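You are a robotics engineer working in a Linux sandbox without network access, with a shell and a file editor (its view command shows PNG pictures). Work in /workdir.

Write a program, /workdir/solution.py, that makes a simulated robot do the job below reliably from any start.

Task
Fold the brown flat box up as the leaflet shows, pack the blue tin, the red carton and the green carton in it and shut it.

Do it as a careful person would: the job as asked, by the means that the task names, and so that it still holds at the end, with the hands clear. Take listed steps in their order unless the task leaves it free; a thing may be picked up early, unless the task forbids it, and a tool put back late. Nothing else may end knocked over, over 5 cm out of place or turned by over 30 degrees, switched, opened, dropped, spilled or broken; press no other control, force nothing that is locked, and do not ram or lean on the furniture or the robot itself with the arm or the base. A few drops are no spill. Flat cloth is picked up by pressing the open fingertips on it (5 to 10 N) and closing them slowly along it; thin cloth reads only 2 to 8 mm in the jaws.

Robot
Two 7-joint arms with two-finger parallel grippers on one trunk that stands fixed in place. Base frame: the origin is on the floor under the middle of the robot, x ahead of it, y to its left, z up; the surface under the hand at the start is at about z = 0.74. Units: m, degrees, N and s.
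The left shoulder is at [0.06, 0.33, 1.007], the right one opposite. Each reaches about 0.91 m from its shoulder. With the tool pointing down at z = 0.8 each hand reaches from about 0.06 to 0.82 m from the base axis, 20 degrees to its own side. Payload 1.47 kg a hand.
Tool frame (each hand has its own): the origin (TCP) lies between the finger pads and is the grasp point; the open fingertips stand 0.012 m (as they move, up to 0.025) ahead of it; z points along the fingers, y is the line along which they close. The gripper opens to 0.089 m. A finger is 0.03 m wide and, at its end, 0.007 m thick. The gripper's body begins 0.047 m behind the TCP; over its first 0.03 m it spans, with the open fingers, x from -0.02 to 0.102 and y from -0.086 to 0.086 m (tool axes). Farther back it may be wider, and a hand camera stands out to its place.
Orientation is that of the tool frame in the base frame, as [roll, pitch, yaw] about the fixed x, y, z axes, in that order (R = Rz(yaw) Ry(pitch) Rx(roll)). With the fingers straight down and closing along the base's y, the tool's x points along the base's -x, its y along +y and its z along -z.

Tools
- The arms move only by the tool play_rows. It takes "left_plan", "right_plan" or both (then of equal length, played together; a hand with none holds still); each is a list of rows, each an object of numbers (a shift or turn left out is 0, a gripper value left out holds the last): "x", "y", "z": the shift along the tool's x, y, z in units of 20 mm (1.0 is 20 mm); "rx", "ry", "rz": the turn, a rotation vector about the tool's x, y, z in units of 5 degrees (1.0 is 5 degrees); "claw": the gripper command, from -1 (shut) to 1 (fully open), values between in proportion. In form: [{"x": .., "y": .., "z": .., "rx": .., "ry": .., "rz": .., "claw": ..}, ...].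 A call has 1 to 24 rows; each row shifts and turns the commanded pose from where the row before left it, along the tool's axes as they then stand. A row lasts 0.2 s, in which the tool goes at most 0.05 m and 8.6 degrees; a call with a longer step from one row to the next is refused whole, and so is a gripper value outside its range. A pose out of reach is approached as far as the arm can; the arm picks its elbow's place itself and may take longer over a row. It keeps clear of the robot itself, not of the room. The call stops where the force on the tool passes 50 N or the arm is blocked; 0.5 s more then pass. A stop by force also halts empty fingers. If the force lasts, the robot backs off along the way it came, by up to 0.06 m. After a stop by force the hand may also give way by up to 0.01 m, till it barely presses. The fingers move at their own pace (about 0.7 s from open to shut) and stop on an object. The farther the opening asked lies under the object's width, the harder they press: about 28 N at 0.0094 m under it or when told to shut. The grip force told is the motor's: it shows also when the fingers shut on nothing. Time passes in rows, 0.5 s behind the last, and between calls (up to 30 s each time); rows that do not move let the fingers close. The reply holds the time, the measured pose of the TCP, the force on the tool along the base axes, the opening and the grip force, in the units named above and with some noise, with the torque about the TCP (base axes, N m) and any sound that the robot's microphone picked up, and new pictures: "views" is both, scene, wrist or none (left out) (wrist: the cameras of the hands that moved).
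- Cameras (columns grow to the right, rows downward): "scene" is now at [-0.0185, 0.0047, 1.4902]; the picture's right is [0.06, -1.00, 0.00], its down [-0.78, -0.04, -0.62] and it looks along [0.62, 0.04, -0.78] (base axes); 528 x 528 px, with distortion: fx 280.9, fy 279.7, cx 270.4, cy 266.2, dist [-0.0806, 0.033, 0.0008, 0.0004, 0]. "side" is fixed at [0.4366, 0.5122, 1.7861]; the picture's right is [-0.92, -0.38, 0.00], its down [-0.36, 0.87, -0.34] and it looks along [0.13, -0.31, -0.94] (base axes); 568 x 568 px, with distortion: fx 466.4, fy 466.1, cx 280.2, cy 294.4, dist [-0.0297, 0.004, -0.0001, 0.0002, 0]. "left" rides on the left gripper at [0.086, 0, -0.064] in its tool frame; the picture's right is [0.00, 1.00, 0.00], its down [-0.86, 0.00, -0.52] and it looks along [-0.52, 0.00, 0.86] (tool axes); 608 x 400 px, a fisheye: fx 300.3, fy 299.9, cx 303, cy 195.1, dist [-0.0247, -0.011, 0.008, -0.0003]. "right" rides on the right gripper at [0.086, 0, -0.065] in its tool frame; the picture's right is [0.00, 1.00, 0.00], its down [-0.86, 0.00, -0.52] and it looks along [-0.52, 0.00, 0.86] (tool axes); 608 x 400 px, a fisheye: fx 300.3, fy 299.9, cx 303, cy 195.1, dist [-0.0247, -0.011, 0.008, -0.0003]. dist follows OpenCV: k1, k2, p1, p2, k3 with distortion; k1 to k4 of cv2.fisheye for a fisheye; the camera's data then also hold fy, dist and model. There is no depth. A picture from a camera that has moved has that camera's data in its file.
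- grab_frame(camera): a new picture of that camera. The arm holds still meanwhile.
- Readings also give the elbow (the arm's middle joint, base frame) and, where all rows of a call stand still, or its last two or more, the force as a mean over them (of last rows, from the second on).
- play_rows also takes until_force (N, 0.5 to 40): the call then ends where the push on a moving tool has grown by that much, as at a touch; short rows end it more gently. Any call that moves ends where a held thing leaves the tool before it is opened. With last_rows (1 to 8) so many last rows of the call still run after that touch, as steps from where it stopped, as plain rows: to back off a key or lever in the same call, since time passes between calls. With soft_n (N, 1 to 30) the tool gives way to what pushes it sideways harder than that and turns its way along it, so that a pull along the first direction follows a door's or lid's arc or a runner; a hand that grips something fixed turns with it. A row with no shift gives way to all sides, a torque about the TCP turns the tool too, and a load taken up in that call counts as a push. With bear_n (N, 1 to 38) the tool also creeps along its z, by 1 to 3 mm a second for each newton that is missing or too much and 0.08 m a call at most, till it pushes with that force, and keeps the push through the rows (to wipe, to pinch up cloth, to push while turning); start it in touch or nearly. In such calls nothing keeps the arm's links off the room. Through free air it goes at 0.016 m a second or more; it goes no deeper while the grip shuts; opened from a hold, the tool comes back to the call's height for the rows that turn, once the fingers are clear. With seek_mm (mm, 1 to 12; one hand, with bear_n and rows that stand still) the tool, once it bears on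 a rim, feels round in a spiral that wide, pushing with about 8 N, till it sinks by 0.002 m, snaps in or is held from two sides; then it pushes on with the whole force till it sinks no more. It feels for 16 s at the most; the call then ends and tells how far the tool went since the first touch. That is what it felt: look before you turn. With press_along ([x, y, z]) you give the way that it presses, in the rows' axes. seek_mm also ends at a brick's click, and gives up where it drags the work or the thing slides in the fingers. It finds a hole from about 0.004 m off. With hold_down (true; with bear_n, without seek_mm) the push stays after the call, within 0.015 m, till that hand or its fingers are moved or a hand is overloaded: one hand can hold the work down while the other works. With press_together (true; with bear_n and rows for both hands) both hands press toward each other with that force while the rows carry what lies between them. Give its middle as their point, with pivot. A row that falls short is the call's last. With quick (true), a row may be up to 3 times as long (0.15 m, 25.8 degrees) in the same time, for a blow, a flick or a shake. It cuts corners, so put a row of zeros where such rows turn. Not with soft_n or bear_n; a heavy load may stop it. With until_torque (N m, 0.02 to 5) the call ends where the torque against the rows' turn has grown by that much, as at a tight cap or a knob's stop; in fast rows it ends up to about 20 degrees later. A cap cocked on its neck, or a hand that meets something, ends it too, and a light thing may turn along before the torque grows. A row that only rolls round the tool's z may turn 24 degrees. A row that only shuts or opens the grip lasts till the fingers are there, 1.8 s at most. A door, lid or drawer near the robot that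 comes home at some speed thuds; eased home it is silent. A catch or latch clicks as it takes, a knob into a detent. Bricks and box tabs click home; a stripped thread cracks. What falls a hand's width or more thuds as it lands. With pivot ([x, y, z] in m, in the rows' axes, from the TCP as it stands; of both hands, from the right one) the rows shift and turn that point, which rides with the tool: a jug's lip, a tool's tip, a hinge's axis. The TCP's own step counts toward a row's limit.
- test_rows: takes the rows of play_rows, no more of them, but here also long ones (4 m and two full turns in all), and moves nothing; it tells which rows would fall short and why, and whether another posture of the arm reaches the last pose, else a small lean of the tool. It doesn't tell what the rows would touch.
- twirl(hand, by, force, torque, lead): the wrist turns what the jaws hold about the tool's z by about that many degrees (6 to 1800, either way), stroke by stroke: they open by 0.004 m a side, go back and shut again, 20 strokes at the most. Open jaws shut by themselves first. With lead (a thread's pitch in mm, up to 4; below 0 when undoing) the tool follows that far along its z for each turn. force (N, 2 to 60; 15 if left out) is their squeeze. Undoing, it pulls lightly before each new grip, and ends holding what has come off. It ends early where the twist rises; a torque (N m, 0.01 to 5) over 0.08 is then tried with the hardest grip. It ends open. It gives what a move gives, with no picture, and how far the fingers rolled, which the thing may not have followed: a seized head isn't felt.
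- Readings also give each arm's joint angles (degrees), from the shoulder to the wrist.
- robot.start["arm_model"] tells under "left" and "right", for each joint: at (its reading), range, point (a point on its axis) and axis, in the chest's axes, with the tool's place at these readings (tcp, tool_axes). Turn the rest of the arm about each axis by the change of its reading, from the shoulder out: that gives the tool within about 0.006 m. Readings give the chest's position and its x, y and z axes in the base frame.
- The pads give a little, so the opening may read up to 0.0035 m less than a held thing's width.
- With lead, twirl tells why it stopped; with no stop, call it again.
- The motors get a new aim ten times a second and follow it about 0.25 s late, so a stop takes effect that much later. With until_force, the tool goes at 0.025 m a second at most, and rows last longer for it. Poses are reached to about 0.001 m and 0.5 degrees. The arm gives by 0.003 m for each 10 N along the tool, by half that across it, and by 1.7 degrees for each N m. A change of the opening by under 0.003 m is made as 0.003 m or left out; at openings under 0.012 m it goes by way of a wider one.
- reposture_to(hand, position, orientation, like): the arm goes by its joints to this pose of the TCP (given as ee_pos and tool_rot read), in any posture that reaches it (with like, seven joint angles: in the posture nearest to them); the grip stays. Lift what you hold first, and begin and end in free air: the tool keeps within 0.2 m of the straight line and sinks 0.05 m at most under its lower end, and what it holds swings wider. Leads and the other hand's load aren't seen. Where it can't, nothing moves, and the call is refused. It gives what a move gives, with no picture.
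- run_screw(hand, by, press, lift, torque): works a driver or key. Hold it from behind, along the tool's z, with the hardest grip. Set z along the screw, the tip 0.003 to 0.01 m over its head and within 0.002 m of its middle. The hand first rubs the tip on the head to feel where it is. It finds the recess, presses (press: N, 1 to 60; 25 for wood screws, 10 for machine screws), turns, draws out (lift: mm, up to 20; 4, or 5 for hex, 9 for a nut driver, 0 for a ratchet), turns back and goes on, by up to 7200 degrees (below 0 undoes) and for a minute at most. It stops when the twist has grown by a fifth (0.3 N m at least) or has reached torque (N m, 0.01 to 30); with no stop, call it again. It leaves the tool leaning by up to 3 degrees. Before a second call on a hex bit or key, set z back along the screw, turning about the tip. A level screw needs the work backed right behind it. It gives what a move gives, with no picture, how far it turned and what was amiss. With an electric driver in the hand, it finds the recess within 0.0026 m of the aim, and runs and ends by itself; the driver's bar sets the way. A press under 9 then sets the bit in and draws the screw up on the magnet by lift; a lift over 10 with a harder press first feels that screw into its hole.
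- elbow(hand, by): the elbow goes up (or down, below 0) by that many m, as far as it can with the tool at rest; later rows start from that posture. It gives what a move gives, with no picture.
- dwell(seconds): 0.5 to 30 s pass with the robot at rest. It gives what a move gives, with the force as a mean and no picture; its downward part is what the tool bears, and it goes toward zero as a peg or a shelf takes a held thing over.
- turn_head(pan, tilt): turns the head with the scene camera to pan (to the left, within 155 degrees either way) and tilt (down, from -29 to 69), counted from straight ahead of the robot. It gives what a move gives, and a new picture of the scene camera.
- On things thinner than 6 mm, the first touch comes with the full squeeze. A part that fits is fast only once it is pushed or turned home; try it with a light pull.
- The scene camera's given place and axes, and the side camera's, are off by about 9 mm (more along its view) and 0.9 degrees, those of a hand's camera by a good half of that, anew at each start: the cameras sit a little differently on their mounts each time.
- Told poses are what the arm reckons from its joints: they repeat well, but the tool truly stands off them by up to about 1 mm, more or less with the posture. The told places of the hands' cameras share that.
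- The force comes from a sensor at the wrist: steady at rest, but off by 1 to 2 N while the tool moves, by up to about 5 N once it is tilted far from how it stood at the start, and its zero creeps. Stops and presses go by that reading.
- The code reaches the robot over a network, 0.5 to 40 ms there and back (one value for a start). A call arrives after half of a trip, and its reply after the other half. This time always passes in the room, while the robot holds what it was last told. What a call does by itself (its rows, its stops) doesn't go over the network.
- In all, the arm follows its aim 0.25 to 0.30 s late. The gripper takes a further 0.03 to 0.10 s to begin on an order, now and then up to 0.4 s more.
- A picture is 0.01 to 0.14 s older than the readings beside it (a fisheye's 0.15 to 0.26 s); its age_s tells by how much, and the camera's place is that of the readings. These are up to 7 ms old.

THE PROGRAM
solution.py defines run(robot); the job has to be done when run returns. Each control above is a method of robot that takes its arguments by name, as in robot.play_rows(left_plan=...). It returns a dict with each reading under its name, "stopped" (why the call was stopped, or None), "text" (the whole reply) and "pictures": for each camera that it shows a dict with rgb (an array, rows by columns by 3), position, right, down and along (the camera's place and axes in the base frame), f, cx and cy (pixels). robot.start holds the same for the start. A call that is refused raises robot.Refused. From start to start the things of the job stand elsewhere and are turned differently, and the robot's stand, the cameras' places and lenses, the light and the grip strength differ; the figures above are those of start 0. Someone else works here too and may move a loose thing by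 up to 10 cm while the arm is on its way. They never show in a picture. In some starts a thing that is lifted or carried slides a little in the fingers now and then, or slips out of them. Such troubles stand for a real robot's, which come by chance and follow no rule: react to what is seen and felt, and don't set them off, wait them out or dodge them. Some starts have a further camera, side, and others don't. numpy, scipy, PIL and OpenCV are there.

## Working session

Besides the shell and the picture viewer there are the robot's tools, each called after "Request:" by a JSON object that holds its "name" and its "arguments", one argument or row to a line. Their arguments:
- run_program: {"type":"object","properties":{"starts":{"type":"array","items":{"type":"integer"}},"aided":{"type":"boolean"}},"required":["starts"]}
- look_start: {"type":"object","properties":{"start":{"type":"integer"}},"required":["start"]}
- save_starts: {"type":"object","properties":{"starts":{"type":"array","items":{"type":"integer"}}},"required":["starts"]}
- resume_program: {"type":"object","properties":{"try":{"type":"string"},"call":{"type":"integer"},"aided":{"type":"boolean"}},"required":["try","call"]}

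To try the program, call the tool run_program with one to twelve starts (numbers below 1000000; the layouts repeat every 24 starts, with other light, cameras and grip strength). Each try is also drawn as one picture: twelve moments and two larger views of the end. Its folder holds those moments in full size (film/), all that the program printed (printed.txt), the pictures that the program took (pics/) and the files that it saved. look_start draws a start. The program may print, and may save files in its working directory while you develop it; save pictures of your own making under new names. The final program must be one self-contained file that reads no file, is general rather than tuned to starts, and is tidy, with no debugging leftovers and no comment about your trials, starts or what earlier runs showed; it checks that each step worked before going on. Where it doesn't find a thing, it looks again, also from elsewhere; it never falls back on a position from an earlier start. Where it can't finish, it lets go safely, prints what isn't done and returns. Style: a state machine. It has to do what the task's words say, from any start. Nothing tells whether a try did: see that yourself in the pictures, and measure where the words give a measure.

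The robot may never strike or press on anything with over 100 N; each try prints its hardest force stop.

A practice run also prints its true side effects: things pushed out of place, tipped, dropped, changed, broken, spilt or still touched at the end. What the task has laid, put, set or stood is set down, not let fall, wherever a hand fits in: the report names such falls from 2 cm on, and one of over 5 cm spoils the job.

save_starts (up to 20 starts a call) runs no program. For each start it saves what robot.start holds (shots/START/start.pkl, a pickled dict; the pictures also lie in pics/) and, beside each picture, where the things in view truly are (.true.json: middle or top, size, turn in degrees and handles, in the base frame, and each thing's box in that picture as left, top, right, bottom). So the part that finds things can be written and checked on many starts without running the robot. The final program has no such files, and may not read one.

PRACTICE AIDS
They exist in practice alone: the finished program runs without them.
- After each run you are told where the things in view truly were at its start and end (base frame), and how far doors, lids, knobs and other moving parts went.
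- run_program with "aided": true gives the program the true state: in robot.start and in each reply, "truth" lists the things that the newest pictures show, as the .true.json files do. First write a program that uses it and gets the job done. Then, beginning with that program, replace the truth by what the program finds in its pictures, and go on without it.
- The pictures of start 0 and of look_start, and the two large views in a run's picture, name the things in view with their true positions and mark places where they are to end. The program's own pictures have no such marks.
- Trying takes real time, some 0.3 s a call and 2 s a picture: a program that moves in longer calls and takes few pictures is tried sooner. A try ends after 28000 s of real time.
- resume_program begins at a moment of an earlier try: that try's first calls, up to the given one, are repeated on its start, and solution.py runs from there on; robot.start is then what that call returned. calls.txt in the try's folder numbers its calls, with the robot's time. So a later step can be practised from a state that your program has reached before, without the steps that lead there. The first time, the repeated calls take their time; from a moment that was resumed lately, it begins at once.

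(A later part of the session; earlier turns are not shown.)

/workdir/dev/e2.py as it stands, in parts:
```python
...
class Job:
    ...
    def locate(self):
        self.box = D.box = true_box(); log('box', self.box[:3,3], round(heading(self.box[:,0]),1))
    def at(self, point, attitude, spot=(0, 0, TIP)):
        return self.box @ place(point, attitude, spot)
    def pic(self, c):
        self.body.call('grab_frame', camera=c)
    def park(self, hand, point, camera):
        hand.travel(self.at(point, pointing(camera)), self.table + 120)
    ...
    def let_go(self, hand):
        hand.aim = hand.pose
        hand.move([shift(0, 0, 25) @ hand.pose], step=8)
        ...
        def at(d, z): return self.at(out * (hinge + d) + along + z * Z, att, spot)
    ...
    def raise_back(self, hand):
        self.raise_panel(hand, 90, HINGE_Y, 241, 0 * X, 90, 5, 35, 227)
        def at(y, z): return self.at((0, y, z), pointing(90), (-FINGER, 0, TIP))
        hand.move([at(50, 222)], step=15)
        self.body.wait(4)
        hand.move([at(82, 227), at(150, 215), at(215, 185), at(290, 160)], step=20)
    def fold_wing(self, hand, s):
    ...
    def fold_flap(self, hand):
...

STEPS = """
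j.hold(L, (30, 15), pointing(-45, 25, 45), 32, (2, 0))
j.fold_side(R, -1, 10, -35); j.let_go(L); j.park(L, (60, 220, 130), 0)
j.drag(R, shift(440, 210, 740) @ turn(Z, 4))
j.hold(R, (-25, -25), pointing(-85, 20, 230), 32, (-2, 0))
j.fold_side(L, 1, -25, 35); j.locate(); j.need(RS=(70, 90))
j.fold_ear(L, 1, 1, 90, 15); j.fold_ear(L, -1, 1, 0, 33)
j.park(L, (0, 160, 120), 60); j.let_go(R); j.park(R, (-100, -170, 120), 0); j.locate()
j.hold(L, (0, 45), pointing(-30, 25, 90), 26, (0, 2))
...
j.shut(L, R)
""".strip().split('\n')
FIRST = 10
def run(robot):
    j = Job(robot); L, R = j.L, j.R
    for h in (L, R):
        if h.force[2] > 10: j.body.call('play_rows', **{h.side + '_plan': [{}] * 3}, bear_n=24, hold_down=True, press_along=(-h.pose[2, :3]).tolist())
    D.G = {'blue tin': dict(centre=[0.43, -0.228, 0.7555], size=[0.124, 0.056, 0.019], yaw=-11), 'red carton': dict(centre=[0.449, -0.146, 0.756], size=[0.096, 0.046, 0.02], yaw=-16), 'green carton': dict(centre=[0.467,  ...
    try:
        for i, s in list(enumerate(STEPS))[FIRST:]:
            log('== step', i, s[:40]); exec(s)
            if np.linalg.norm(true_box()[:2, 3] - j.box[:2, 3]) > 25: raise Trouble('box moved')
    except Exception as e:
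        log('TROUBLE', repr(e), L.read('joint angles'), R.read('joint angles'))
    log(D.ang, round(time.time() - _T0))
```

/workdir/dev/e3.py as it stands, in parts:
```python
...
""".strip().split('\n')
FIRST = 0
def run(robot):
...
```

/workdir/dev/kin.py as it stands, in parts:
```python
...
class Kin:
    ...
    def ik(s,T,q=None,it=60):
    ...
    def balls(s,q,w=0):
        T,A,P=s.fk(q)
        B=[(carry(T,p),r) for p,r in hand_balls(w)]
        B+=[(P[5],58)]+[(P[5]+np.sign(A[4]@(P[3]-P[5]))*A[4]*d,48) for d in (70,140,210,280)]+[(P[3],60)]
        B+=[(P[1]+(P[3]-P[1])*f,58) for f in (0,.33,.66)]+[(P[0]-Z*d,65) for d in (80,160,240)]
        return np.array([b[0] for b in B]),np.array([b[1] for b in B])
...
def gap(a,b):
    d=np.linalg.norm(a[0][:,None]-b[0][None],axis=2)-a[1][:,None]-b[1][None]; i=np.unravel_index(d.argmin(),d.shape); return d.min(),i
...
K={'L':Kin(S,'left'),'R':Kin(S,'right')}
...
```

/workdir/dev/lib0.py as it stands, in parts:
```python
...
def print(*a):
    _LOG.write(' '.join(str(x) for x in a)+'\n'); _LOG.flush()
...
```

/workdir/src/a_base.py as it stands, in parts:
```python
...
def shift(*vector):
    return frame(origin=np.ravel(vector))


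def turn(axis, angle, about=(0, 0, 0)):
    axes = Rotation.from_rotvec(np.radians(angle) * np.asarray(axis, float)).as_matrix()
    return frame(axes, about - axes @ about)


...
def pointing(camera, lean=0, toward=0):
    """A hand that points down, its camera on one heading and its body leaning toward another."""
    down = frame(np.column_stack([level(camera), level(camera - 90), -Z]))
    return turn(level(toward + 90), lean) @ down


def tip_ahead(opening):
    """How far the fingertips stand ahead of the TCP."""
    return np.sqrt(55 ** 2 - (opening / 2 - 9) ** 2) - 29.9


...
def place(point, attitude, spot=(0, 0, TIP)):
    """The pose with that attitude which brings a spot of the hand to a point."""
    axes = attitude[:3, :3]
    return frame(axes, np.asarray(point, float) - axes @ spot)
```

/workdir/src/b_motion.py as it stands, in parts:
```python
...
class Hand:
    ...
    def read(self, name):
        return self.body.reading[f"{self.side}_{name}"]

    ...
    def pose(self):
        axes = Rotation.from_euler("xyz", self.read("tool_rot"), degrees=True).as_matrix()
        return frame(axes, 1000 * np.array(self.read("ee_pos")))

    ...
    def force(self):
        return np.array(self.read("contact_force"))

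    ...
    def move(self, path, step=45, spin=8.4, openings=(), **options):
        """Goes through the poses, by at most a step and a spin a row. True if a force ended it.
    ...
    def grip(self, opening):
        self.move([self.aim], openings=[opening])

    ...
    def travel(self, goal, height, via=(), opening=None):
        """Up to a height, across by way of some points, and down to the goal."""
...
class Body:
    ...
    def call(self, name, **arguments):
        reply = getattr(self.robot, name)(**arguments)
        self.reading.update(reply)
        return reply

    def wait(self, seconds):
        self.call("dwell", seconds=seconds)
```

Request:
{"name": "resume_program", "arguments": {
  "try": "017_start16",
  "call": 69,
  "aided": true
}}

```text
start 16: the program ran to its end; ended at 230 s after 34 calls; force stops 0; side effects: parcel is still touched; parcel inner is still touched; picture: runs/023_start16/film.png
truly, at the start (base frame, m): brown flat box middle [0.449, 0.211, 0.741], turned 0.0 degrees; blue tin middle [0.43, -0.228, 0.755], turned -11.0 degrees; brown flat box inside top [0.449, 0.213, 0.743], turned 0.0 degrees; red carton middle [0.449, -0.146, 0.756], turned -16.0 degrees; green carton middle [0.467, -0.07, 0.755], turned -16.0 degrees; goods board middle [0.448, -0.152, 0.743], turned -13.0 degrees; brown flat box left side middle [0.323, 0.211, 0.741], turned to 0.0 degrees (shut 90.0, open 0.0); brown flat box front wall middle [0.449, 0.105, 0.741], turned to -0.0 degrees (shut 90.0, open 0.0); brown flat box back wall middle [0.449, 0.317, 0.741], turned to -0.0 degrees (shut 90.0, open 0.0); brown flat box wall top middle [0.449, 0.078, 0.741], turned to -0.0 degrees (shut 90.0, open 0.0); brown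 flat box left front ear middle [0.323, 0.104, 0.741], turned to -0.0 degrees (shut 90.0, open 0.0); brown flat box left back ear middle [0.324, 0.316, 0.741], turned to 0.0 degrees (shut 90.0, open 0.0); brown flat box inner wall middle [0.449, 0.051, 0.741], turned to 0.0 degrees (shut 90.0, open 0.0); brown flat box right side middle [0.575, 0.211, 0.741], turned to 0.0 degrees (shut 90.0, open 0.0); brown flat box right front ear middle [0.574, 0.103, 0.741], turned to -0.0 degrees (shut 90.0, open 0.0); brown flat box right back ear middle [0.574, 0.316, 0.741], turned to 0.0 degrees (shut 90.0, open 0.0)
truly, at the end (base frame, m): brown flat box middle [0.44, 0.21, 0.741], turned 4.0 degrees; blue tin middle [0.43, -0.228, 0.755], turned -11.0 degrees; brown flat box inside top [0.44, 0.212, 0.743], turned 4.0 degrees; red carton middle [0.449, -0.146, 0.756], turned -16.0 degrees; green carton middle [0.467, -0.07, 0.755], turned -16.0 degrees; brown flat box wall top middle [0.446, 0.131, 0.79], turned to 91.2 degrees (shut 90.0, open 0.0); brown flat box inner wall middle [0.445, 0.146, 0.769], turned to 61.4 degrees (shut 90.0, open 0.0); brown flat box front wall middle [0.446, 0.128, 0.766], turned to 88.4 degrees (shut 90.0, open 0.0); brown flat box back wall middle [0.433, 0.316, 0.741], turned to 0.2 degrees (shut 90.0, open 0.0); brown flat box right front ear middle [0.519, 0.137, 0.766], turned to 89.5 degrees (shut 90.0, open 0.0); brown flat box left back ear middle [0.36, 0.287, 0.766], turned to 81.9 degrees (shut 90.0, open 0.0); brown flat box right back ear middle [0.51, 0.298, 0.766], turned to 80.8 degrees (shut 90.0, open 0.0); brown flat box left side middle [0.339, 0.203, 0.766], turned to 89.2 degrees (shut 90.0, open 0.0); brown flat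 box right side middle [0.542, 0.218, 0.766], turned to 89.2 degrees (shut 90.0, open 0.0); brown flat box lid middle [0.426, 0.416, 0.742], turned to -0.2 degrees (shut 90.0, open 0.0); brown flat box left lid wing middle [0.31, 0.411, 0.742], turned to 0.0 degrees (shut 90.0, open 0.0)
truly, parts that move: brown flat box left side turns from 90 (shut) to 0 (open) degrees: 0 at the start, 0 to 91.6 on the way, 89.2 at the end; brown flat box front wall turns from 90 (shut) to 0 (open) degrees: -0 at the start, -0 to 91.2 on the way, 88.4 at the end; brown flat box back wall turns from 90 (shut) to 0 (open) degrees: -0 at the start, -0 to 0.2 on the way, 0.2 at the end; brown flat box wall top turns from 90 (shut) to 0 (open) degrees: -0 at the start, -0 to 97.7 on the way, 91.2 at the end; brown flat box left front ear turns from 90 (shut) to 0 (open) degrees: -0 at the start, -0 to 107 on the way, 89.5 at the end; brown flat box left back ear turns from 90 (shut) to 0 (open) degrees: 0 at the start, 0 to 82 on the way, 81.9 at the end; brown flat box inner wall turns from 90 (shut) to 0 (open) degrees: 0 at the start, 0 to 66.2 on the way, 61.4 at the end; brown flat box right side turns from 90 (shut) to 0 (open) degrees: 0 at the start, 0 to 91.2 on the way, 89.2 at the end
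```

```bash
cd /workdir && ./L
```

```text
## /workdir/runs/023_start16
box [441.  211.4 740. ] 4.2
1 <modul/_run_cod t179 L[-1.6 45.4 6.3] F[-0.5 1.6 24.1]   | box[ 0. -0.] -0.0
== step 10 j.bend_front(R)
2 travel/bend_fro t183 l[-1.5 45.4 6.3] F[-0.2 2.1 23.2] R[ 0.2 -168.8  74.4] F[0.  0.1 -0.2] w30.1   | box[ 0. -0.] -0.0
3 bend_f/<module> t184 l[-1.5 45.4 6.3] F[-0.6 1.5 23.9] R[ 0.4 -116.9  29.9] F[0.2 0.1 -0.4] w30.1   | box[ 0. -0.] -0.0
4 grip/bend_fro t186 l[-1.5 45.4 6.3] F[-0.7 1.9 24. ] R[ 0.4 -117.  30.6] F[0.3 0.6 -0.3] w2.8   | box[ 0. -0.] -0.0
5 bend_f/<module> t187 l[-1.6 45.1 6.3] F[-0.2 1.2 23.6] R[-0.1 -123.8  22.9] F[-4.2 -1.8 7.4] w3.5   | FW=28 WT=40 IW=3 box[-0.2 -0.4] 0.2
6 bend_f/<module> t188 l[-1.6 45.3 6.3] F[-0.9 2. 24.4] R[ 0.4 -123.  23.9] F[-0.9 -1.5 3.8] w3.2   | FW=29 WT=34 IW=2 box[-0.2 -0.4] 0.2
7 grip/bend_fro t190 l[-1.5 45.2 6.3] F[-0.4 1.4 23.9] R[ 0.1 -121.7  24.8] F[0.  0.1 -0.2] w11.9   | FW=34 WT=17 box[-0.2 -0.4] 0.2
8 bend_f/<module> t191 l[-1.5 45.2 6.3] F[-0.3 1.6 23.4] R[-0.1 -134.8  45. ] F[0.4 0.3 -0.5] w11.9   | box[-0.2 -0.4] 0.2
9 grip/bend_fro t192 l[-1.7 45.1 6.3] F[-0.5 1.2 24. ] R[-0.1 -132.3  46.2] F[1.1 3.7 -0.2] w3.2   | FW=33 WT=24 IW=7 box[-0.3 -0.8] -0.0
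10 bend_f/<module> t193 l[-1.9 44.5 6.2] F[-0.1 0.3 23.8] R[-0.4 -128.9  38.8] F[-4.8 -3.  6. ] w3.2   | FW=20 WT=53 IW=20 box[-0.5 -1. ] -0.1
11 bend_f/<module> t195 l[-1.9 44.5 6.2] F[-0.1 0.7 23.6] R[-0.2 -123.4  26.8] F[-3.6 -3.1 4.8] w2.8   | FW=6 WT=92 IW=16 box[-0.3 -1. ] -0.0
12 bend_f/<module> t200 l[-1.8 44.6 6.2] F[-0.4 0.7 23.4] r[ 0. -123.  26.8] F[-2.3 -2.8 4.2] w2.8   | WT=94 IW=14 box[-0.3 -0.8] -0.0
13 bend_f/<module> t202 l[-1.8 44.6 6.2] F[-0.6 0.8 24. ] R[-0. -114.6  54. ] F[0.8 0.6 -1.2] w2.8   | FW=41 WT=55 IW=7 box[-0.3 -0.8] -0.0
14 grip/bend_fro t203 l[-1.8 44.6 6.2] F[-0.4 0.8 23.7] R[-0.3 -114.8  54. ] F[0. 0.1 0. ] w30.1   | FW=31 box[-0.3 -0.8] -0.0
15 bend_f/<module> t204 l[-1.8 44.6 6.2] F[-0.3 0.5 23.1] R[ 0.3 -102.6  99.6] F[0.1 0.1 0. ] w30.1   | FW=29 WT=53 box[-0.3 -0.8] -0.0
== step 11 j.roll_front(R)
16 travel/roll_fro t207 l[-1.8 44.6 6.2] F[-0.6 0.8 23.9] R[ 0.1 -147.2  63. ] F[0.2 0.2 -0.3] w87.5   | box[-0.3 -0.8] -0.0
17 roll_f/<module> t209 l[-1.8 44.6 6.2] F[-0.3 0.4 23.4] R[ 0.2 -102.4  57.7] F[0.5 -0. -0.2] w87.5   | box[-0.3 -0.8] -0.0
18 roll_f/<module> t211 l[-1.8 44.6 6.2] F[-0.4 0.9 23.6] R[1.2 -64.  65.4] F[-0.4 -7.  1.4] w89.2   | LFE=90 RFE=90 FW=81 WT=51 box[-0.3 -0.8] -0.0
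19 roll_f/<module> t214 l[-1.8 44.7 6.2] F[-0.2 1.1 23.7] R[1.5 -67.1 53.4] F[-0.3 -4.5 1.1] w61.2   | LFE=98 RFE=98 FW=88 WT=48 box[-0.3 -0.8] -0.0
20 go/roll_fro t215 l[-1.8 44.8 6.2] F[-0.4 1.1 23.8] R[0.6 -63.8 40.8] F[1.7 -0.3 3.5] w61.2   | LS=81 RS=81 LFE=104 RFE=104 FW=86 WT=69 IW=11 box[-0.3 -0.8] -0.0
21 go/roll_fro t216 l[-1.8 44.7 6.2] F[-0.3 1. 23.5] R[0.6 -65.4 38.1] F[-0.6 -3.6 2.5] w52.8   | LS=84 RS=84 FW=87 WT=73 IW=13 box[-0.3 -0.8] -0.0
   goal [ -0.  -64.5  40. ] 50
22 go/roll_fro t217 l[-1.8 44.8 6.2] F[-0.2 1. 23.3] R[0.9 -64.  35.5] F[0.5 -0.8 2. ] w50.4 stopped in row 4 (right hand): the held thing left the tool; the commanded pose is now the measured one  | LS=89 RS=89 LFE=107 RFE=106 FW=91 WT=82 IW=11 box[
again
23 go/roll_fro t218 l[-1.8 44.7 6.2] F[0.2 1.2 23.1] R[0.9 -64.3 33.5] F[-3.2 -3.3 11.6] w51.4   | WT=80 IW=17 box[-0.1 -0.8] -0.0
24 go/roll_fro t219 l[-1.8 44.8 6.2] F[-0.1 1. 23.4] R[1.3 -65.6 29.4] F[-1. -3.4 7.7] w41.3   | LS=92 RS=91 LFE=96 RFE=95 FW=88 WT=94 IW=18 box[-0.1 -0.8] -0.0
   goal [ -0. -65.  30.] 39
25 go/roll_fro t221 l[-1.8 44.8 6.2] F[-0.2 1. 23.3] R[1.5 -66.6 25.7] F[1.1 1.8 3.3] w39.9 stopped in row 3 (right hand): the held thing left the tool; the commanded pose is now the measured one  | LS=90 RS=90 LFE=90 RFE=90 WT=97 IW=26 box[-0.1 -0.8
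again
26 go/roll_fro t222 l[-1.8 44.8 6.2] F[-0.  0.9 23.6] R[1.1 -68.8 22.4] F[1.5 1.5 5.6] w40.3   | IW=32 box[-0.1 -0.8] -0.0
27 go/roll_fro t223 l[-1.8 44.8 6.2] F[-0.3 0.9 23.5] R[0.9 -69.7 20.7] F[1.3 1. 4.5] w29.0   | IW=44 box[-0.1 -0.8] -0.0
   goal [ -0.  -69.3  24. ] 28
28 go/roll_fro t225 l[-1.8 44.7 6.2] F[-0.4 0.8 23.7] R[-0. -70.1 18.3] F[1.7 2.4 1.5] w28.0 stopped in row 3 (right hand): the held thing left the tool; the commanded pose is now the measured one  | IW=50 box[-0.3 -0.8] -0.0
again
29 go/roll_fro t225 l[-1.8 44.7 6.2] F[-0.2 0.8 23.5] R[0.1 -72.5 17.2] F[0. 3.1 3.6] w28.0   | IW=54 box[-0.3 -0.8] -0.0
30 go/roll_fro t226 l[-1.8 44.7 6.2] F[-0.3 1. 23.6] R[0.2 -73.  16. ] F[0.3 2.9 2.9] w22.0   | IW=62 box[-0.3 -0.8] -0.0
   goal [ -0.  -74.   19.5] 18
31 go/roll_fro t227 l[-1.8 44.4 6.2] F[-0.5 0.3 24. ] R[-0.2 -73.6 16.4] F[2.4 5.4 0. ] w22.0   | box[-0.5 -1. ] -0.1
32 go/roll_fro t228 l[-1.8 44.4 6.2] F[-0.5 0.4 23.6] R[-0.4 -73.9 16.7] F[1.1 4.4 0.3] w21.3   | WT=94 IW=66 box[-0.7 -1. ] -0.1
33 roll_f/<module> t228 pic left   | box[-0.7 -1. ] -0.1
34 go/roll_fro t230 l[-1.9 44.4 6.2] F[-0.3 0.3 23.6] R[-1. -71.9 18.5] F[-0.1 2.2 2.3] w25.5   | LS=89 WT=91 IW=61 box[-0.7 -1. ] -0.1
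TROUBLE Trouble('IW is 61.4') [41.3, 11.6, -40.0, 145.2, 59.2, 38.7, -74.8] [82.9, 47.5, -41.5, 92.1, 37.7, 54.3, 24.0]
{'LS': 89.2, 'RS': 90.0, 'LFE': 89.5, 'RFE': 89.7, 'LBE': 82.0, 'RBE': 80.9, 'FW': 88.4, 'WT': 91.2, 'IW': 61.4} 132
```

```bash
cd /workdir
tail -5 runs/023_start16/calls.txt | cut -c1-200
python3 - <<'E'
s=open('dev/e2.py').read()
a=s.index('STEPS = """'); b=s.index('""".strip()')
s=s[:a]+'''STEPS = """
R.move([j.at((0, -68, 17), pointing(0), (0, 0, tip_ahead(32)))], openings=[32])
R.move([j.at((0, -68, 6), pointing(0), (0, 0, tip_ahead(32)))], step=4)
R.move([j.at((0, -71, 6), pointing(0), (0, 0, tip_ahead(24)))]); R.grip(24)
R.move([j.at((0, -75, 7), pointing(0), (0, 0, tip_ahead(14)))]); R.grip(0)
R.move([j.at((0, -77, 7), pointing(0), (0, 0, tip_ahead(10)))]); j.pic('left')
R.grip(30); j.body.wait(2); j.pic('left')
'''+s[b:]
s=s.replace("FIRST = 10","FIRST = 0").replace("if h.force[2] > 10:","if 0:")
open('dev/e3.py','w').write(s)
E
./B e3
```

```text
99 226.3 s play_rows
100 227.1 s play_rows
101 228.0 s play_rows
102 228.0 s grab_frame
103 230.2 s play_rows
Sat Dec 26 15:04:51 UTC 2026
```

Request:
{"name": "resume_program", "arguments": {
  "try": "023_start16",
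  "call": 103,
  "aided": true
}}

```text
start 16: the program ran to its end; ended at 235 s after 5 calls; force stops 0; side effects: parcel is still touched; parcel front is still touched; parcel inner is still touched; picture: runs/024_start16/film.png
truly, at the start (base frame, m): brown flat box middle [0.449, 0.211, 0.741], turned 0.0 degrees; blue tin middle [0.43, -0.228, 0.755], turned -11.0 degrees; brown flat box inside top [0.449, 0.213, 0.743], turned 0.0 degrees; red carton middle [0.449, -0.146, 0.756], turned -16.0 degrees; green carton middle [0.467, -0.07, 0.755], turned -16.0 degrees; goods board middle [0.448, -0.152, 0.743], turned -13.0 degrees; brown flat box left side middle [0.323, 0.211, 0.741], turned to 0.0 degrees (shut 90.0, open 0.0); brown flat box front wall middle [0.449, 0.105, 0.741], turned to -0.0 degrees (shut 90.0, open 0.0); brown flat box back wall middle [0.449, 0.317, 0.741], turned to -0.0 degrees (shut 90.0, open 0.0); brown flat box wall top middle [0.449, 0.078, 0.741], turned to -0.0 degrees (shut 90.0, open 0.0); brown flat box left front ear middle [0.323, 0.104, 0.741], turned to -0.0 degrees (shut 90.0, open 0.0); brown flat box left back ear middle [0.324, 0.316, 0.741], turned to 0.0 degrees (shut 90.0, open 0.0); brown flat box inner wall middle [0.449, 0.051, 0.741], turned to 0.0 degrees (shut 90.0, open 0.0); brown flat box right side middle [0.575, 0.211, 0.741], turned to 0.0 degrees (shut 90.0, open 0.0); brown flat box right front ear middle [0.574, 0.103, 0.741], turned to -0.0 degrees (shut 90.0, open 0.0); brown flat box right back ear middle [0.574, 0.316, 0.741], turned to 0.0 degrees (shut 90.0, open 0.0)
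truly, at the end (base frame, m): brown flat box middle [0.439, 0.207, 0.741], turned 3.0 degrees; blue tin middle [0.43, -0.228, 0.755], turned -11.0 degrees; brown flat box inside top [0.439, 0.209, 0.743], turned 3.0 degrees; red carton middle [0.449, -0.146, 0.756], turned -16.0 degrees; green carton middle [0.467, -0.07, 0.755], turned -16.0 degrees; brown flat box inner wall middle [0.443, 0.14, 0.767], turned to 66.2 degrees (shut 90.0, open 0.0); brown flat box front wall middle [0.444, 0.125, 0.766], turned to 88.7 degrees (shut 90.0, open 0.0); brown flat box wall top middle [0.443, 0.128, 0.789], turned to 93.9 degrees (shut 90.0, open 0.0); brown flat box back wall middle [0.433, 0.313, 0.742], turned to 0.2 degrees (shut 90.0, open 0.0); brown flat box right front ear middle [0.516, 0.133, 0.766], turned to 89.5 degrees (shut 90.0, open 0.0); brown flat box left front ear middle [0.371, 0.125, 0.766], turned to 89.5 degrees (shut 90.0, open 0.0); brown flat box left back ear middle [0.36, 0.285, 0.766], turned to 81.9 degrees (shut 90.0, open 0.0); brown flat box right back ear middle [0.51, 0.294, 0.766], turned to 80.8 degrees (shut 90.0, open 0.0); brown flat box left side middle [0.338, 0.202, 0.766], turned to 89.6 degrees (shut 90.0, open 0.0); brown flat box right side middle [0.541, 0.213, 0.766], turned to 89.6 degrees (shut 90.0, open 0.0); brown flat box lid middle [0.428, 0.413, 0.742], turned to -0.2 degrees (shut 90.0, open 0.0)
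truly, parts that move: brown flat box left side turns from 90 (shut) to 0 (open) degrees: 0 at the start, 0 to 91.6 on the way, 89.6 at the end; brown flat box front wall turns from 90 (shut) to 0 (open) degrees: -0 at the start, -0 to 91.2 on the way, 88.7 at the end; brown flat box back wall turns from 90 (shut) to 0 (open) degrees: -0 at the start, -0 to 0.2 on the way, 0.2 at the end; brown flat box wall top turns from 90 (shut) to 0 (open) degrees: -0 at the start, -0 to 97.7 on the way, 93.9 at the end; brown flat box left front ear turns from 90 (shut) to 0 (open) degrees: -0 at the start, -0 to 107 on the way, 89.5 at the end; brown flat box left back ear turns from 90 (shut) to 0 (open) degrees: 0 at the start, 0 to 82 on the way, 81.9 at the end; brown flat box inner wall turns from 90 (shut) to 0 (open) degrees: 0 at the start, 0 to 66.2 on the way, 66.2 at the end; brown flat box right side turns from 90 (shut) to 0 (open) degrees: 0 at the start, 0 to 91.2 on the way, 89.6 at the end
```

```bash
cd /workdir && ./L; ls runs/024*/pics
```

```text
## /workdir/runs/024_start16
box [440.4 210.4 740. ] 4.1
== step 0 R.move([j.at((0, -68, 17), pointing(0), 
1 <modul/run t231 l[-1.2 45.4 6.3] F[-0.5 0.1 24.1] R[0.3 -72.7 15.2] F[-0.8 1.8 2.3] w32.5   | box[0. 0.] 0.0
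== step 1 R.move([j.at((0, -68, 6), pointing(0), (
2 <modul/run t232 l[-1.2 45.4 6.3] F[-0.5 0.3 23.6] R[1.6 -74.1  4.3] F[0.8 2.5 2.1] w32.5   | WT=94 IW=65 box[0. 0.] 0.0
== step 2 R.move([j.at((0, -71, 6), pointing(0), (
3 <modul/run t233 l[-1.2 45.3 6.3] F[-0.6 0. 23.9] R[1.6 -74.8  4. ] F[2.4 6.3 -1.1] w32.9   | box[-0.  -0.2] -0.2
4 grip/<module> t234 l[-1.6 44.2 6.2] F[-0.7 -1.4 23.8] R[0.7 -72.3  3.7] F[2.1 9.4 -0.2] w25.5   | box[-0.5 -1. ] -0.5
== step 3 R.move([j.at((0, -75, 7), pointing(0), (
5 <modul/run t235 l[-1.7 42.6 6.2] F[-0.8 -3.2 23.3] R[-1. -73.6  3.7] F[0.5 3.4 0.1] w25.9 stopped in row 1 (right hand): the held thing left the tool; the commanded pose is now the measured one  | box[-1.2 -2.9] -1.0
TROUBLE Trouble('the right hand was stopped: stopped in row 1 (right hand): the held thing left the tool; the commanded pose is now the measured one') [41.3, 11.6, -39.8, 145.2, 59.5, 38.9, -75.0] [82.3, 49.0, -40.5, 91.7, 37.5, 53.8, 24.6]
{'LS': 89.2, 'RS': 89.2, 'LFE': 89.5, 'RFE': 89.5, 'LBE': 81.9, 'RBE': 80.8, 'FW': 88.4, 'WT': 94.4, 'IW': 65.4} 133
ls: cannot access 'runs/024*/pics': No such file or directory
```

```bash
cd /workdir && ls runs/023_start16/pics runs/021_start16/pics runs/024_start16/film; python3 - <<'E'
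import json,glob
t=json.load(open(sorted(glob.glob('shots/16/pics/*scene.true.json'))[0]))
for x in t['things']:
    if 'inner' in x['name'] or 'wall top' in x['name'] or x['name']=='brown flat box' or 'inside' in x['name'] or 'flap' in x['name']: print(x)
E
```

```text
runs/021_start16/pics:
132_left.json
132_left.png

runs/023_start16/pics:
133_left.json
133_left.png

runs/024_start16/film:
00_176s.png
01_185s.png
02_185s.png
03_200s.png
04_200s.png
05_211s.png
06_211s.png
07_222s.png
08_222s.png
09_234s.png
10_234s.png
11_235s.png
{'name': 'brown flat box', 'centre': [0.449, 0.211, 0.741], 'size': [0.203, 0.163, 0.003], 'yaw': 0.0, 'tilt': 0, 'foot_top_z': [0.74, 0.743], 'box': [174, 234, 234, 290]}
{'name': 'brown flat box inside', 'top': [0.449, 0.213, 0.743], 'size': [0.176, 0.126], 'yaw': 0.0}
{'name': 'brown flat box wall top', 'centre': [0.449, 0.078, 0.741], 'moves': 'turns', 'axis': [-1.0, 0.0, 0.0], 'pivot': [0.449, 0.081, 0.741], 'now': -0.0, 'shut_open': [90.0, 0.0], 'box': [246, 235, 250, 289]}
{'name': 'brown flat box inner wall', 'centre': [0.449, 0.051, 0.741], 'handles': [[0.449, 0.035, 0.741]], 'moves': 'turns', 'axis': [-1.0, 0.0, 0.0], 'pivot': [0.449, 0.075, 0.741], 'now': 0.0, 'shut_open': [90.0, 0.0], 'box': [248, 235, 265, 289]}
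```

```bash
cd /workdir && python3 - <<'E'
import cv2,numpy as np
a=cv2.imread('runs/023_start16/pics/133_left.png'); b=cv2.imread('runs/021_start16/pics/132_left.png')
im=np.vstack([cv2.resize(x[100:400,150:608],None,fx=2,fy=2,interpolation=cv2.INTER_CUBIC) for x in (a,b)])
im=np.clip((im/255.)**0.6*255,0,255).astype(np.uint8)
cv2.imwrite('v/a.png',im)
E
```

```text
(no output)
```

View /workdir/v/a.png

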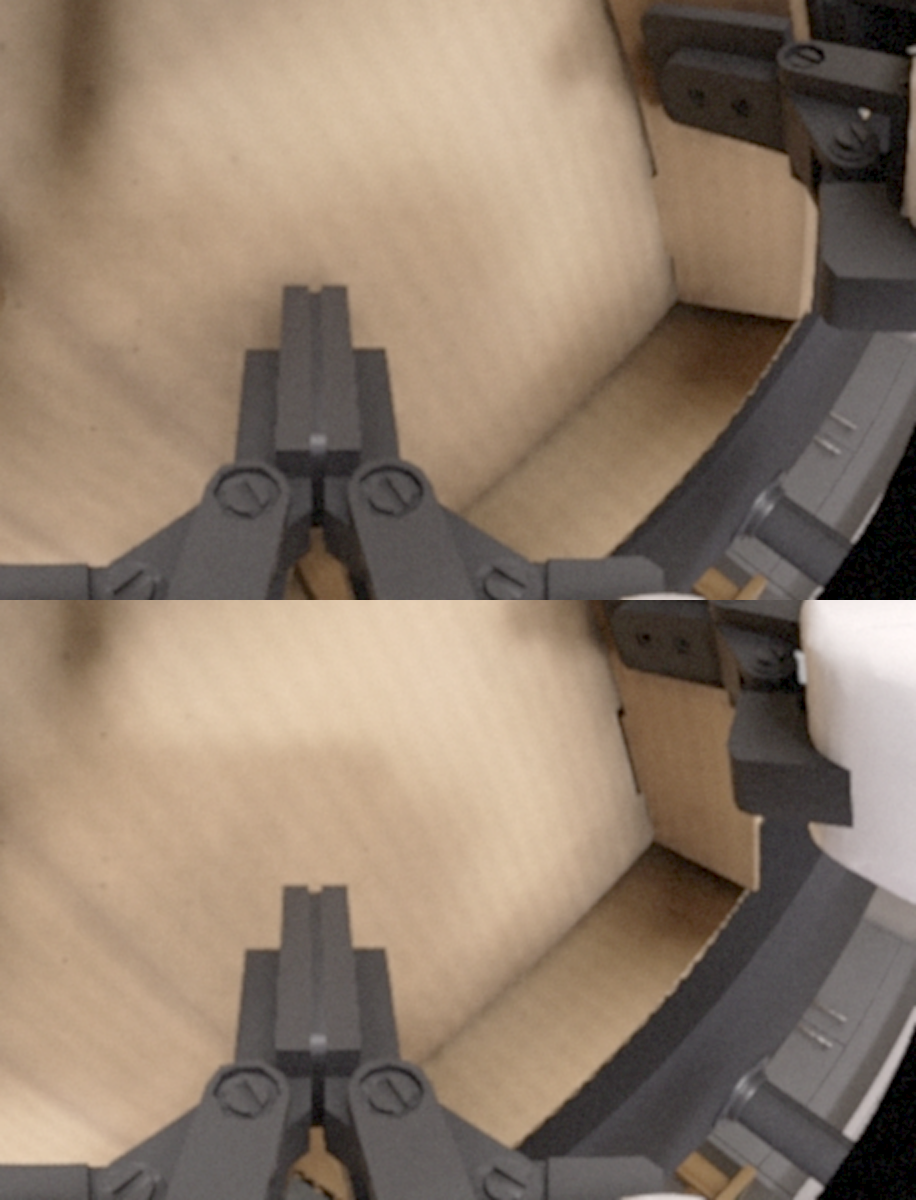

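```bash
cd /workdir
cat dev/kin.py; ls dev; cat dev/pairs2.py 2>/dev/null | head -50
```

```text
import sys,pickle; sys.path.insert(0,'/workdir/src')
from a_base import *
np.set_printoptions(precision=1,suppress=True,linewidth=200)
def rod(a,t):
    K=np.array([[0,-a[2],a[1]],[a[2],0,-a[0]],[-a[1],a[0],0]]); return np.eye(3)+np.sin(t)*K+(1-np.cos(t))*K@K
class Kin:
    def __init__(s,start,side):
        m=start['arm_model'][side]; c=np.array(start['chest position'])*1000
        s.q0=np.radians(m['at']); s.ax=np.array(m['axis']); s.ax/=np.linalg.norm(s.ax,axis=1)[:,None]; s.pt=np.array(m['point'])*1000+c
        s.T=frame(Rotation.from_matrix(np.array(m['tool_axes']).T).as_matrix(),np.array(m['tcp'])*1000+c); s.rng=np.radians(m['range']); s.side=side
    def fk(s,q):
        R=np.eye(3); p=np.zeros(3); A=[];P=[]
        for i in range(7):
            A.append(R@s.ax[i]); P.append(R@s.pt[i]+p); r=rod(s.ax[i],q[i]-s.q0[i]); p=p+R@(s.pt[i]-r@s.pt[i]); R=R@r
        return frame(R,p)@s.T,np.array(A),np.array(P)
    def ik(s,T,q=None,it=60):
        if q is None:
            sg=1 if s.side=='right' else -1
            w=T[:3,3]-T[:3,2]*247-s.pt[0]; az=heading(w)
            q=np.radians([sg*az+15,0,-15,110,0,70,-sg*wrap(heading(T[:3,0])-az)])
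        q=q.copy()
        for k in range(it):
            F,A,P=s.fk(q); e=np.r_[(T[:3,3]-F[:3,3])/300,Rotation.from_matrix(T[:3,:3]@F[:3,:3].T).as_rotvec()]
            if np.linalg.norm(e)<1e-4 and k>8: break
            J=np.r_[np.cross(A,F[:3,3]-P).T/300,A.T]; Ji=J.T@np.linalg.inv(J@J.T+1e-4*np.eye(6))
            mid=s.rng.mean(1); half=(s.rng[:,1]-s.rng[:,0])/2; u=(q-mid)/half
            g=-0.3*u**9; g[2]+=-0.1*(q[2]+0.3)
            d=Ji@e+(np.eye(7)-Ji@J)@g*(k<it-10)
            q=np.clip(q+d*min(1,0.3/np.abs(d).max()),s.rng[:,0],s.rng[:,1])
        return q,np.linalg.norm(e)*300
    def balls(s,q,w=0):
        T,A,P=s.fk(q)
        B=[(carry(T,p),r) for p,r in hand_balls(w)]
        B+=[(P[5],58)]+[(P[5]+np.sign(A[4]@(P[3]-P[5]))*A[4]*d,48) for d in (70,140,210,280)]+[(P[3],60)]
        B+=[(P[1]+(P[3]-P[1])*f,58) for f in (0,.33,.66)]+[(P[0]-Z*d,65) for d in (80,160,240)]
        return np.array([b[0] for b in B]),np.array([b[1] for b in B])
def hand_balls(w=0):
    t=tip_ahead(w); B=[]
    for sg in (1,-1):
        B+=[((0,sg*(w/2+4),t-20),14),((0,sg*(w/2+14),t-52),20),((0,sg*26,-72),26)]
    return B+[((86,0,-68),24),((55,0,-105),18),((0,0,-110),42),((0,0,-165),42),((0,0,-210),44),((0,0,-250),44)]
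def gap(a,b):
    d=np.linalg.norm(a[0][:,None]-b[0][None],axis=2)-a[1][:,None]-b[1][None]; i=np.unravel_index(d.argmin(),d.shape); return d.min(),i
S=pickle.load(open('/workdir/shots/16/start.pkl','rb'))
K={'L':Kin(S,'left'),'R':Kin(S,'right')}
if __name__=='__main__':
    for i in (0,15):
        s=pickle.load(open(f'/workdir/shots/{i}/start.pkl','rb'))
        print(K['R'].fk(np.radians(s['right_joint angles']))[0][:3,3],s['right_ee_pos'])
    for x in (200,260,300,600,700,750,800):
        q,e=K['L'].ik(place((x,330,740),pointing(90))); print(x,np.degrees(q),round(e,1))
debug.py
e1.py
e2.py
e3.py
geo.py
kin.py
layouts.py
lib0.py
o1.py
p1.py
p2.py
p3.py
p4.py
p5.py
p6.py
p7.py
p8.py
pairs.py
pairs10.py
pairs2.py
pairs3.py
pairs4.py
pairs5.py
pairs6.py
pairs7.py
pairs8.py
pairs9.py
from pairs import *
T=[(15,0),(15,-45),(25,0),(25,-45),(25,45)]
search('NF ear R cam90','L','R',ear_path(-1,-1,90),[(40,20),(40,-10),(30,0)],T,(90,-90,45,-45))
search('NB ear R cam90','L','R',ear_path(-1,1,90),[(40,20),(40,-10),(30,0)],T,(90,-90,45,-45))
search('NB ear R cam180 lean10','L','R',ear_path(-1,1,180,10),[(40,20),(40,-10),(30,0)],T,(90,-90,45,-45))
T=[(15,180),(15,225),(25,180),(25,225),(25,135)]
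search('FF ear L cam-90','R','L',ear_path(1,-1,-90),[(-30,-15),(-40,0),(-40,20)],T,(90,135,180,0))
search('FF ear L cam90','R','L',ear_path(1,-1,90),[(-30,-15),(-40,0),(-40,20)],T,(90,135,180,0))
search('FB ear L cam90','R','L',ear_path(1,1,90),[(-30,-15),(-40,0),(-40,20)],T,(90,135,180,0))
front=[place((0,y,z),pointing(-90),(-15,0,TIP)) for y,z in ((-187,1),(-140,60),(-84,80))]+[place((0,y,z),pointing(0),(0,0,TIP)) for y,z in ((-100,70),(-60,50),(-65,8))]
search('front','L','R',front,[(0,40),(0,55),(30,40)],[(15,90),(25,90),(25,45),(35,90)],(0,45,90,135,180),w=42)
```

```bash
cd /workdir/dev && cat > pairs11.py <<'E'
from kin import *
for X0,Y0,yaw in ((440,210,4),(380,200,0),(500,200,0)):
  B=shift(X0,Y0,740)@turn(Z,yaw)
  out=[]
  for rx in (0,15):
    qR,e=K['R'].ik(B@place((rx,-77,12),pointing(0))); bR=K['R'].balls(qR,12)
    for x in (-45,-65):
      for cam in (90,45,135,-90,0):
        for lean,tw in ((15,90),(25,90),(35,90),(25,120),(35,120),(25,150),(25,180)):
            q,e=K['L'].ik(B@place((x,-77,54),pointing(cam,lean,tw)))
            if e<1:
                g,i=gap(K['L'].balls(q),bR); out.append((round(g),rx,x,cam,lean,tw,tuple(int(k) for k in i)))
  out.sort(reverse=True); print(X0,[o for o in out if o[1]==0][:8]); print('   ',[o for o in out if o[1]==0 and o[3]==90 and o[4]==25])
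E
python3 pairs11.py
```

```text
440 [(26, 0, -65, 135, 35, 120, (1, 5)), (23, 0, -65, 135, 25, 150, (2, 8)), (18, 0, -65, 135, 25, 120, (2, 8)), (16, 0, -65, 90, 35, 120, (2, 8)), (16, 0, -65, 45, 35, 120, (2, 8)), (16, 0, -65, 45, 25, 150, (2, 8)), (16, 0, -65, -90, 35, 120, (5, 8)), (14, 0, -65, 135, 25, 180, (9, 12))]
    [(11, 0, -65, 90, 25, 150, (2, 8)), (2, 0, -65, 90, 25, 120, (2, 8)), (-8, 0, -45, 90, 25, 150, (2, 8)), (-11, 0, -65, 90, 25, 90, (2, 8)), (-14, 0, -45, 90, 25, 120, (2, 8)), (-23, 0, -45, 90, 25, 90, (2, 8))]
380 [(26, 0, -65, 135, 35, 120, (1, 5)), (23, 0, -65, 135, 25, 180, (2, 8)), (23, 0, -65, 135, 25, 150, (2, 8)), (18, 0, -65, 135, 25, 120, (2, 8)), (16, 0, -65, 90, 35, 120, (2, 8)), (16, 0, -65, 45, 35, 120, (2, 8)), (16, 0, -65, 45, 25, 150, (2, 8)), (16, 0, -65, -90, 35, 120, (5, 8))]
    [(14, 0, -65, 90, 25, 180, (2, 8)), (11, 0, -65, 90, 25, 150, (2, 8)), (2, 0, -65, 90, 25, 120, (2, 8)), (-6, 0, -45, 90, 25, 180, (2, 8)), (-8, 0, -45, 90, 25, 150, (2, 8)), (-11, 0, -65, 90, 25, 90, (2, 8)), (-14, 0, -45, 90, 25, 120, (2, 8)), (-23, 0, -45, 90, 25, 90, (2, 8))]
500 [(26, 0, -65, 135, 35, 120, (1, 5)), (23, 0, -65, 135, 25, 150, (2, 8)), (18, 0, -65, 135, 25, 120, (2, 8)), (16, 0, -65, 90, 35, 120, (2, 8)), (16, 0, -65, 45, 35, 120, (2, 8)), (16, 0, -65, 45, 25, 150, (2, 8)), (16, 0, -65, -90, 35, 120, (5, 8)), (14, 0, -65, 45, 25, 180, (9, 12))]
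    [(11, 0, -65, 90, 25, 150, (2, 8)), (2, 0, -65, 90, 25, 120, (2, 8)), (-6, 0, -45, 90, 25, 180, (2, 8)), (-8, 0, -45, 90, 25, 150, (2, 8)), (-11, 0, -65, 90, 25, 90, (2, 8)), (-14, 0, -45, 90, 25, 120, (2, 8)), (-23, 0, -45, 90, 25, 90, (2, 8))]
```

```bash
cd /workdir && python3 - <<'E'
s=open('dev/e2.py').read()
a=s.index('STEPS = """'); b=s.index('""".strip()')
s=s[:a]+'''STEPS = """
R.grip(13); j.locate()
L.travel(j.at((-70, -76, 66), pointing(135, 30, 135)), j.table + 100)
L.move([j.at((-70, -76, 56), pointing(135, 30, 135))], step=5)
j.body.call('play_rows', left_plan=[{}] * 4, bear_n=12, hold_down=True, press_along=(-L.pose[2, :3]).tolist())
j.body.call('play_rows', left_plan=[{}] * 4, bear_n=28, hold_down=True, press_along=(-L.pose[2, :3]).tolist())
R.grip(0)
j.body.wait(3)
R.grip(14)
j.body.wait(2)
j.let_go(L); j.pic('left')
R.grip(30); j.body.wait(2); j.pic('left')
'''+s[b:]
s=s.replace("FIRST = 10","FIRST = 0").replace("if h.force[2] > 10:","if 0:")
open('dev/e3.py','w').write(s)
E
./B e3
```

```text
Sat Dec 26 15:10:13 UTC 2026
```

Request:
{"name": "resume_program", "arguments": {
  "try": "021_start16",
  "call": 105,
  "aided": true
}}

```text
start 16: the program ran to its end; ended at 255 s after 11 calls; force stops 0; side effects: none; picture: runs/025_start16/film.png
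truly, at the start (base frame, m): brown flat box middle [0.449, 0.211, 0.741], turned 0.0 degrees; blue tin middle [0.43, -0.228, 0.755], turned -11.0 degrees; brown flat box inside top [0.449, 0.213, 0.743], turned 0.0 degrees; red carton middle [0.449, -0.146, 0.756], turned -16.0 degrees; green carton middle [0.467, -0.07, 0.755], turned -16.0 degrees; goods board middle [0.448, -0.152, 0.743], turned -13.0 degrees; brown flat box left side middle [0.323, 0.211, 0.741], turned to 0.0 degrees (shut 90.0, open 0.0); brown flat box front wall middle [0.449, 0.105, 0.741], turned to -0.0 degrees (shut 90.0, open 0.0); brown flat box back wall middle [0.449, 0.317, 0.741], turned to -0.0 degrees (shut 90.0, open 0.0); brown flat box wall top middle [0.449, 0.078, 0.741], turned to -0.0 degrees (shut 90.0, open 0.0); brown flat box left front ear middle [0.323, 0.104, 0.741], turned to -0.0 degrees (shut 90.0, open 0.0); brown flat box left back ear middle [0.324, 0.316, 0.741], turned to 0.0 degrees (shut 90.0, open 0.0); brown flat box inner wall middle [0.449, 0.051, 0.741], turned to 0.0 degrees (shut 90.0, open 0.0); brown flat box right side middle [0.575, 0.211, 0.741], turned to 0.0 degrees (shut 90.0, open 0.0); brown flat box right front ear middle [0.574, 0.103, 0.741], turned to -0.0 degrees (shut 90.0, open 0.0); brown flat box right back ear middle [0.574, 0.316, 0.741], turned to 0.0 degrees (shut 90.0, open 0.0)
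truly, at the end (base frame, m): brown flat box middle [0.438, 0.207, 0.742], turned 6.0 degrees; blue tin middle [0.43, -0.228, 0.755], turned -11.0 degrees; brown flat box inside top [0.437, 0.209, 0.743], turned 6.0 degrees; red carton middle [0.449, -0.146, 0.756], turned -16.0 degrees; green carton middle [0.467, -0.07, 0.755], turned -16.0 degrees; brown flat box inner wall middle [0.446, 0.133, 0.767], turned to 98.1 degrees (shut 90.0, open 0.0); brown flat box front wall middle [0.447, 0.126, 0.766], turned to 89.5 degrees (shut 90.0, open 0.0); brown flat box wall top middle [0.447, 0.129, 0.79], turned to 80.9 degrees (shut 90.0, open 0.0); brown flat box right front ear middle [0.519, 0.138, 0.766], turned to 89.6 degrees (shut 90.0, open 0.0); brown flat box left side middle [0.336, 0.196, 0.766], turned to 88.8 degrees (shut 90.0, open 0.0); brown flat box right side middle [0.539, 0.219, 0.766], turned to 88.8 degrees (shut 90.0, open 0.0); brown flat box left back ear middle [0.354, 0.28, 0.766], turned to 81.7 degrees (shut 90.0, open 0.0); brown flat box right back ear middle [0.503, 0.298, 0.766], turned to 80.6 degrees (shut 90.0, open 0.0); brown flat box back wall middle [0.426, 0.312, 0.741], turned to -0.0 degrees (shut 90.0, open 0.0); goods board middle [0.448, -0.152, 0.743], turned -13.0 degrees; brown flat box lid middle [0.414, 0.412, 0.741], turned to 0.0 degrees (shut 90.0, open 0.0)
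truly, parts that move: brown flat box left side turns from 90 (shut) to 0 (open) degrees: 0 at the start, 0 to 88.8 on the way, 88.8 at the end; brown flat box front wall turns from 90 (shut) to 0 (open) degrees: -0 at the start, -0 to 90.4 on the way, 89.5 at the end; brown flat box back wall turns from 90 (shut) to 0 (open) degrees: -0 at the start, -1.8 to -0 on the way, -0 at the end; brown flat box wall top turns from 90 (shut) to 0 (open) degrees: -0 at the start, -0 to 80.9 on the way, 80.9 at the end; brown flat box left front ear turns from 90 (shut) to 0 (open) degrees: -0 at the start, -0 to -0 on the way, -0 at the end; brown flat box left back ear turns from 90 (shut) to 0 (open) degrees: 0 at the start, 0 to 81.7 on the way, 81.7 at the end; brown flat box inner wall turns from 90 (shut) to 0 (open) degrees: 0 at the start, 0 to 121.7 on the way, 98.1 at the end; brown flat box right side turns from 90 (shut) to 0 (open) degrees: 0 at the start, 0 to 88.8 on the way, 88.8 at the end
```

```bash
cd /workdir && ./L; ls runs/025*/pics
```

```text
## /workdir/runs/025_start16
box [440.6 206.  740. ] 3.9
== step 0 R.grip(13); j.locate()
1 grip/<module> t234 R[0.5 -72.6  8.1] F[0.1 -0. -0.1] w14.7   | IW=122 box[-0.2  3. ] 0.0
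box [440.2 209.  740. ] 3.9
== step 1 L.travel(j.at((-70, -76, 66), pointing(1
2 travel/<module> t240 L[-71.1 -76.6 78.7] F[0.2 0.2 -0.3]   | WT=51 box[0.2 0.2] -0.0
3 travel/<module> t240 L[-70.7 -75.8 65.8] F[0.  0.1 -0.1]   | box[0.2 0.2] -0.0
== step 2 L.move([j.at((-70, -76, 56), pointing(13
4 <modul/run t242 L[-70.6 -76.6 56.9] F[-0.7 0.9 3.3]   | box[0.2 0.2] -0.0
== step 3 j.body.call('play_rows', left_plan=[{}] 
5 run/<module> t243 L[-70.2 -77.2 55.9] F[-1.9 2.2 12.2]   | WT=53 IW=120 box[0.2 0.2] -0.0 tilt1
== step 4 j.body.call('play_rows', left_plan=[{}] 
6 run/<module> t244 L[-70.1 -77.5 53.3] F[-4.4 6.4 26.8] r[0.8 -76.7  7.6] F[0.5 -2.9 0. ] w14.0   | WT=70 IW=105 BW=-2 box[ 0.2 -0. ] -0.0 tilt1 z0.743
== step 5 R.grip(0)
7 grip/<module> t246 l[-69.7 -76.6 53. ] F[-3.9 7.8 26.5] R[1. -77.8  7.9] F[-1. -4.8 0.6] w9.5   | IW=110 box[-0.2  0.6] 0.3 tilt1 z0.743
== step 6 j.body.wait(3)
8 <modul/run t249 l[-69.3 -76.8 52.9] F[-3.9 8.1 27.5] r[1.4 -78.  7.9] F[-0.3 -4.7 0.1] w9.5   | box[0.  0.4] 0.8 tilt1 z0.743
== step 7 R.grip(14)
9 grip/<module> t251 l[-68.7 -78.6 49.6] F[-2.  5.4 26.3] R[1.6 -79.6  7.6] F[-0.6 -3.2 0.2] w14.7  ['heard: click, click'] | LS=89 RS=89 WT=81 IW=98 box[-0.2 -0.2] 0.9 tilt6 z0.75
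== step 8 j.body.wait(2)
10 <modul/run t253 l[-68.3 -78.8 49.3] F[-1.2 5.4 26.6] r[1.9 -79.8  7.7] F[-0. -3.  0.2] w14.7   | box[-0.3 -0.8] 1.1 tilt6 z0.749
== step 9 j.let_go(L); j.pic('left')
11 let_go/<module> t254 L[-70.5 -76.9 62.9] F[0.3 0.1 -0.3]   | BW=-0 box[-2.5 -1.6] 2.6
TROUBLE Trouble('the left hand fell short of a pose') [40.4, -7.4, 5.0, 156.9, 110.6, -1.9, 73.0] [82.3, 48.1, -41.0, 92.8, 37.6, 53.7, 23.3]
{'LS': 88.8, 'RS': 88.8, 'RFE': 89.6, 'LBE': 81.7, 'RBE': 80.6, 'FW': 89.8, 'WT': 80.9, 'IW': 98.1, 'BW': -0.0} 50
ls: cannot access 'runs/025*/pics': No such file or directory
```

```bash
cd /workdir
tail -3 runs/025_start16/calls.txt
python3 - <<'E'
s=open('dev/e2.py').read()
a=s.index('STEPS = """'); b=s.index('""".strip()')
s=s[:a]+'''STEPS = """
L.aim = L.pose; L.move([j.at((-70, -60, 80), pointing(120, 20, 90))]); j.park(L, (0, 260, 120), 60); j.pic('scene'); j.locate()
R.move([j.at((0, -78, 20), pointing(0))], openings=[22]); R.grip(0); j.locate(); R.move([shift(440, 105, 740) @ np.linalg.inv(j.box) @ R.aim], step=15, spin=4); j.pic('scene'); j.locate()
j.raise_back(L); j.pic('scene')
j.fold_wing(L, -1); j.pic('scene')
j.fold_wing(L, 1); j.pic('scene')
j.fold_flap(L); j.park(L, (0, 300, 230), 60); j.pic('scene')
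'''+s[b:]
s=s.replace("FIRST = 10","FIRST = 0").replace("if h.force[2] > 10:","if 0:")
open('dev/e3.py','w').write(s)
E
./B e3
```

```text
114 250.7 s play_rows
115 253.2 s dwell
116 254.5 s play_rows
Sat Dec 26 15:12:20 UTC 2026
```

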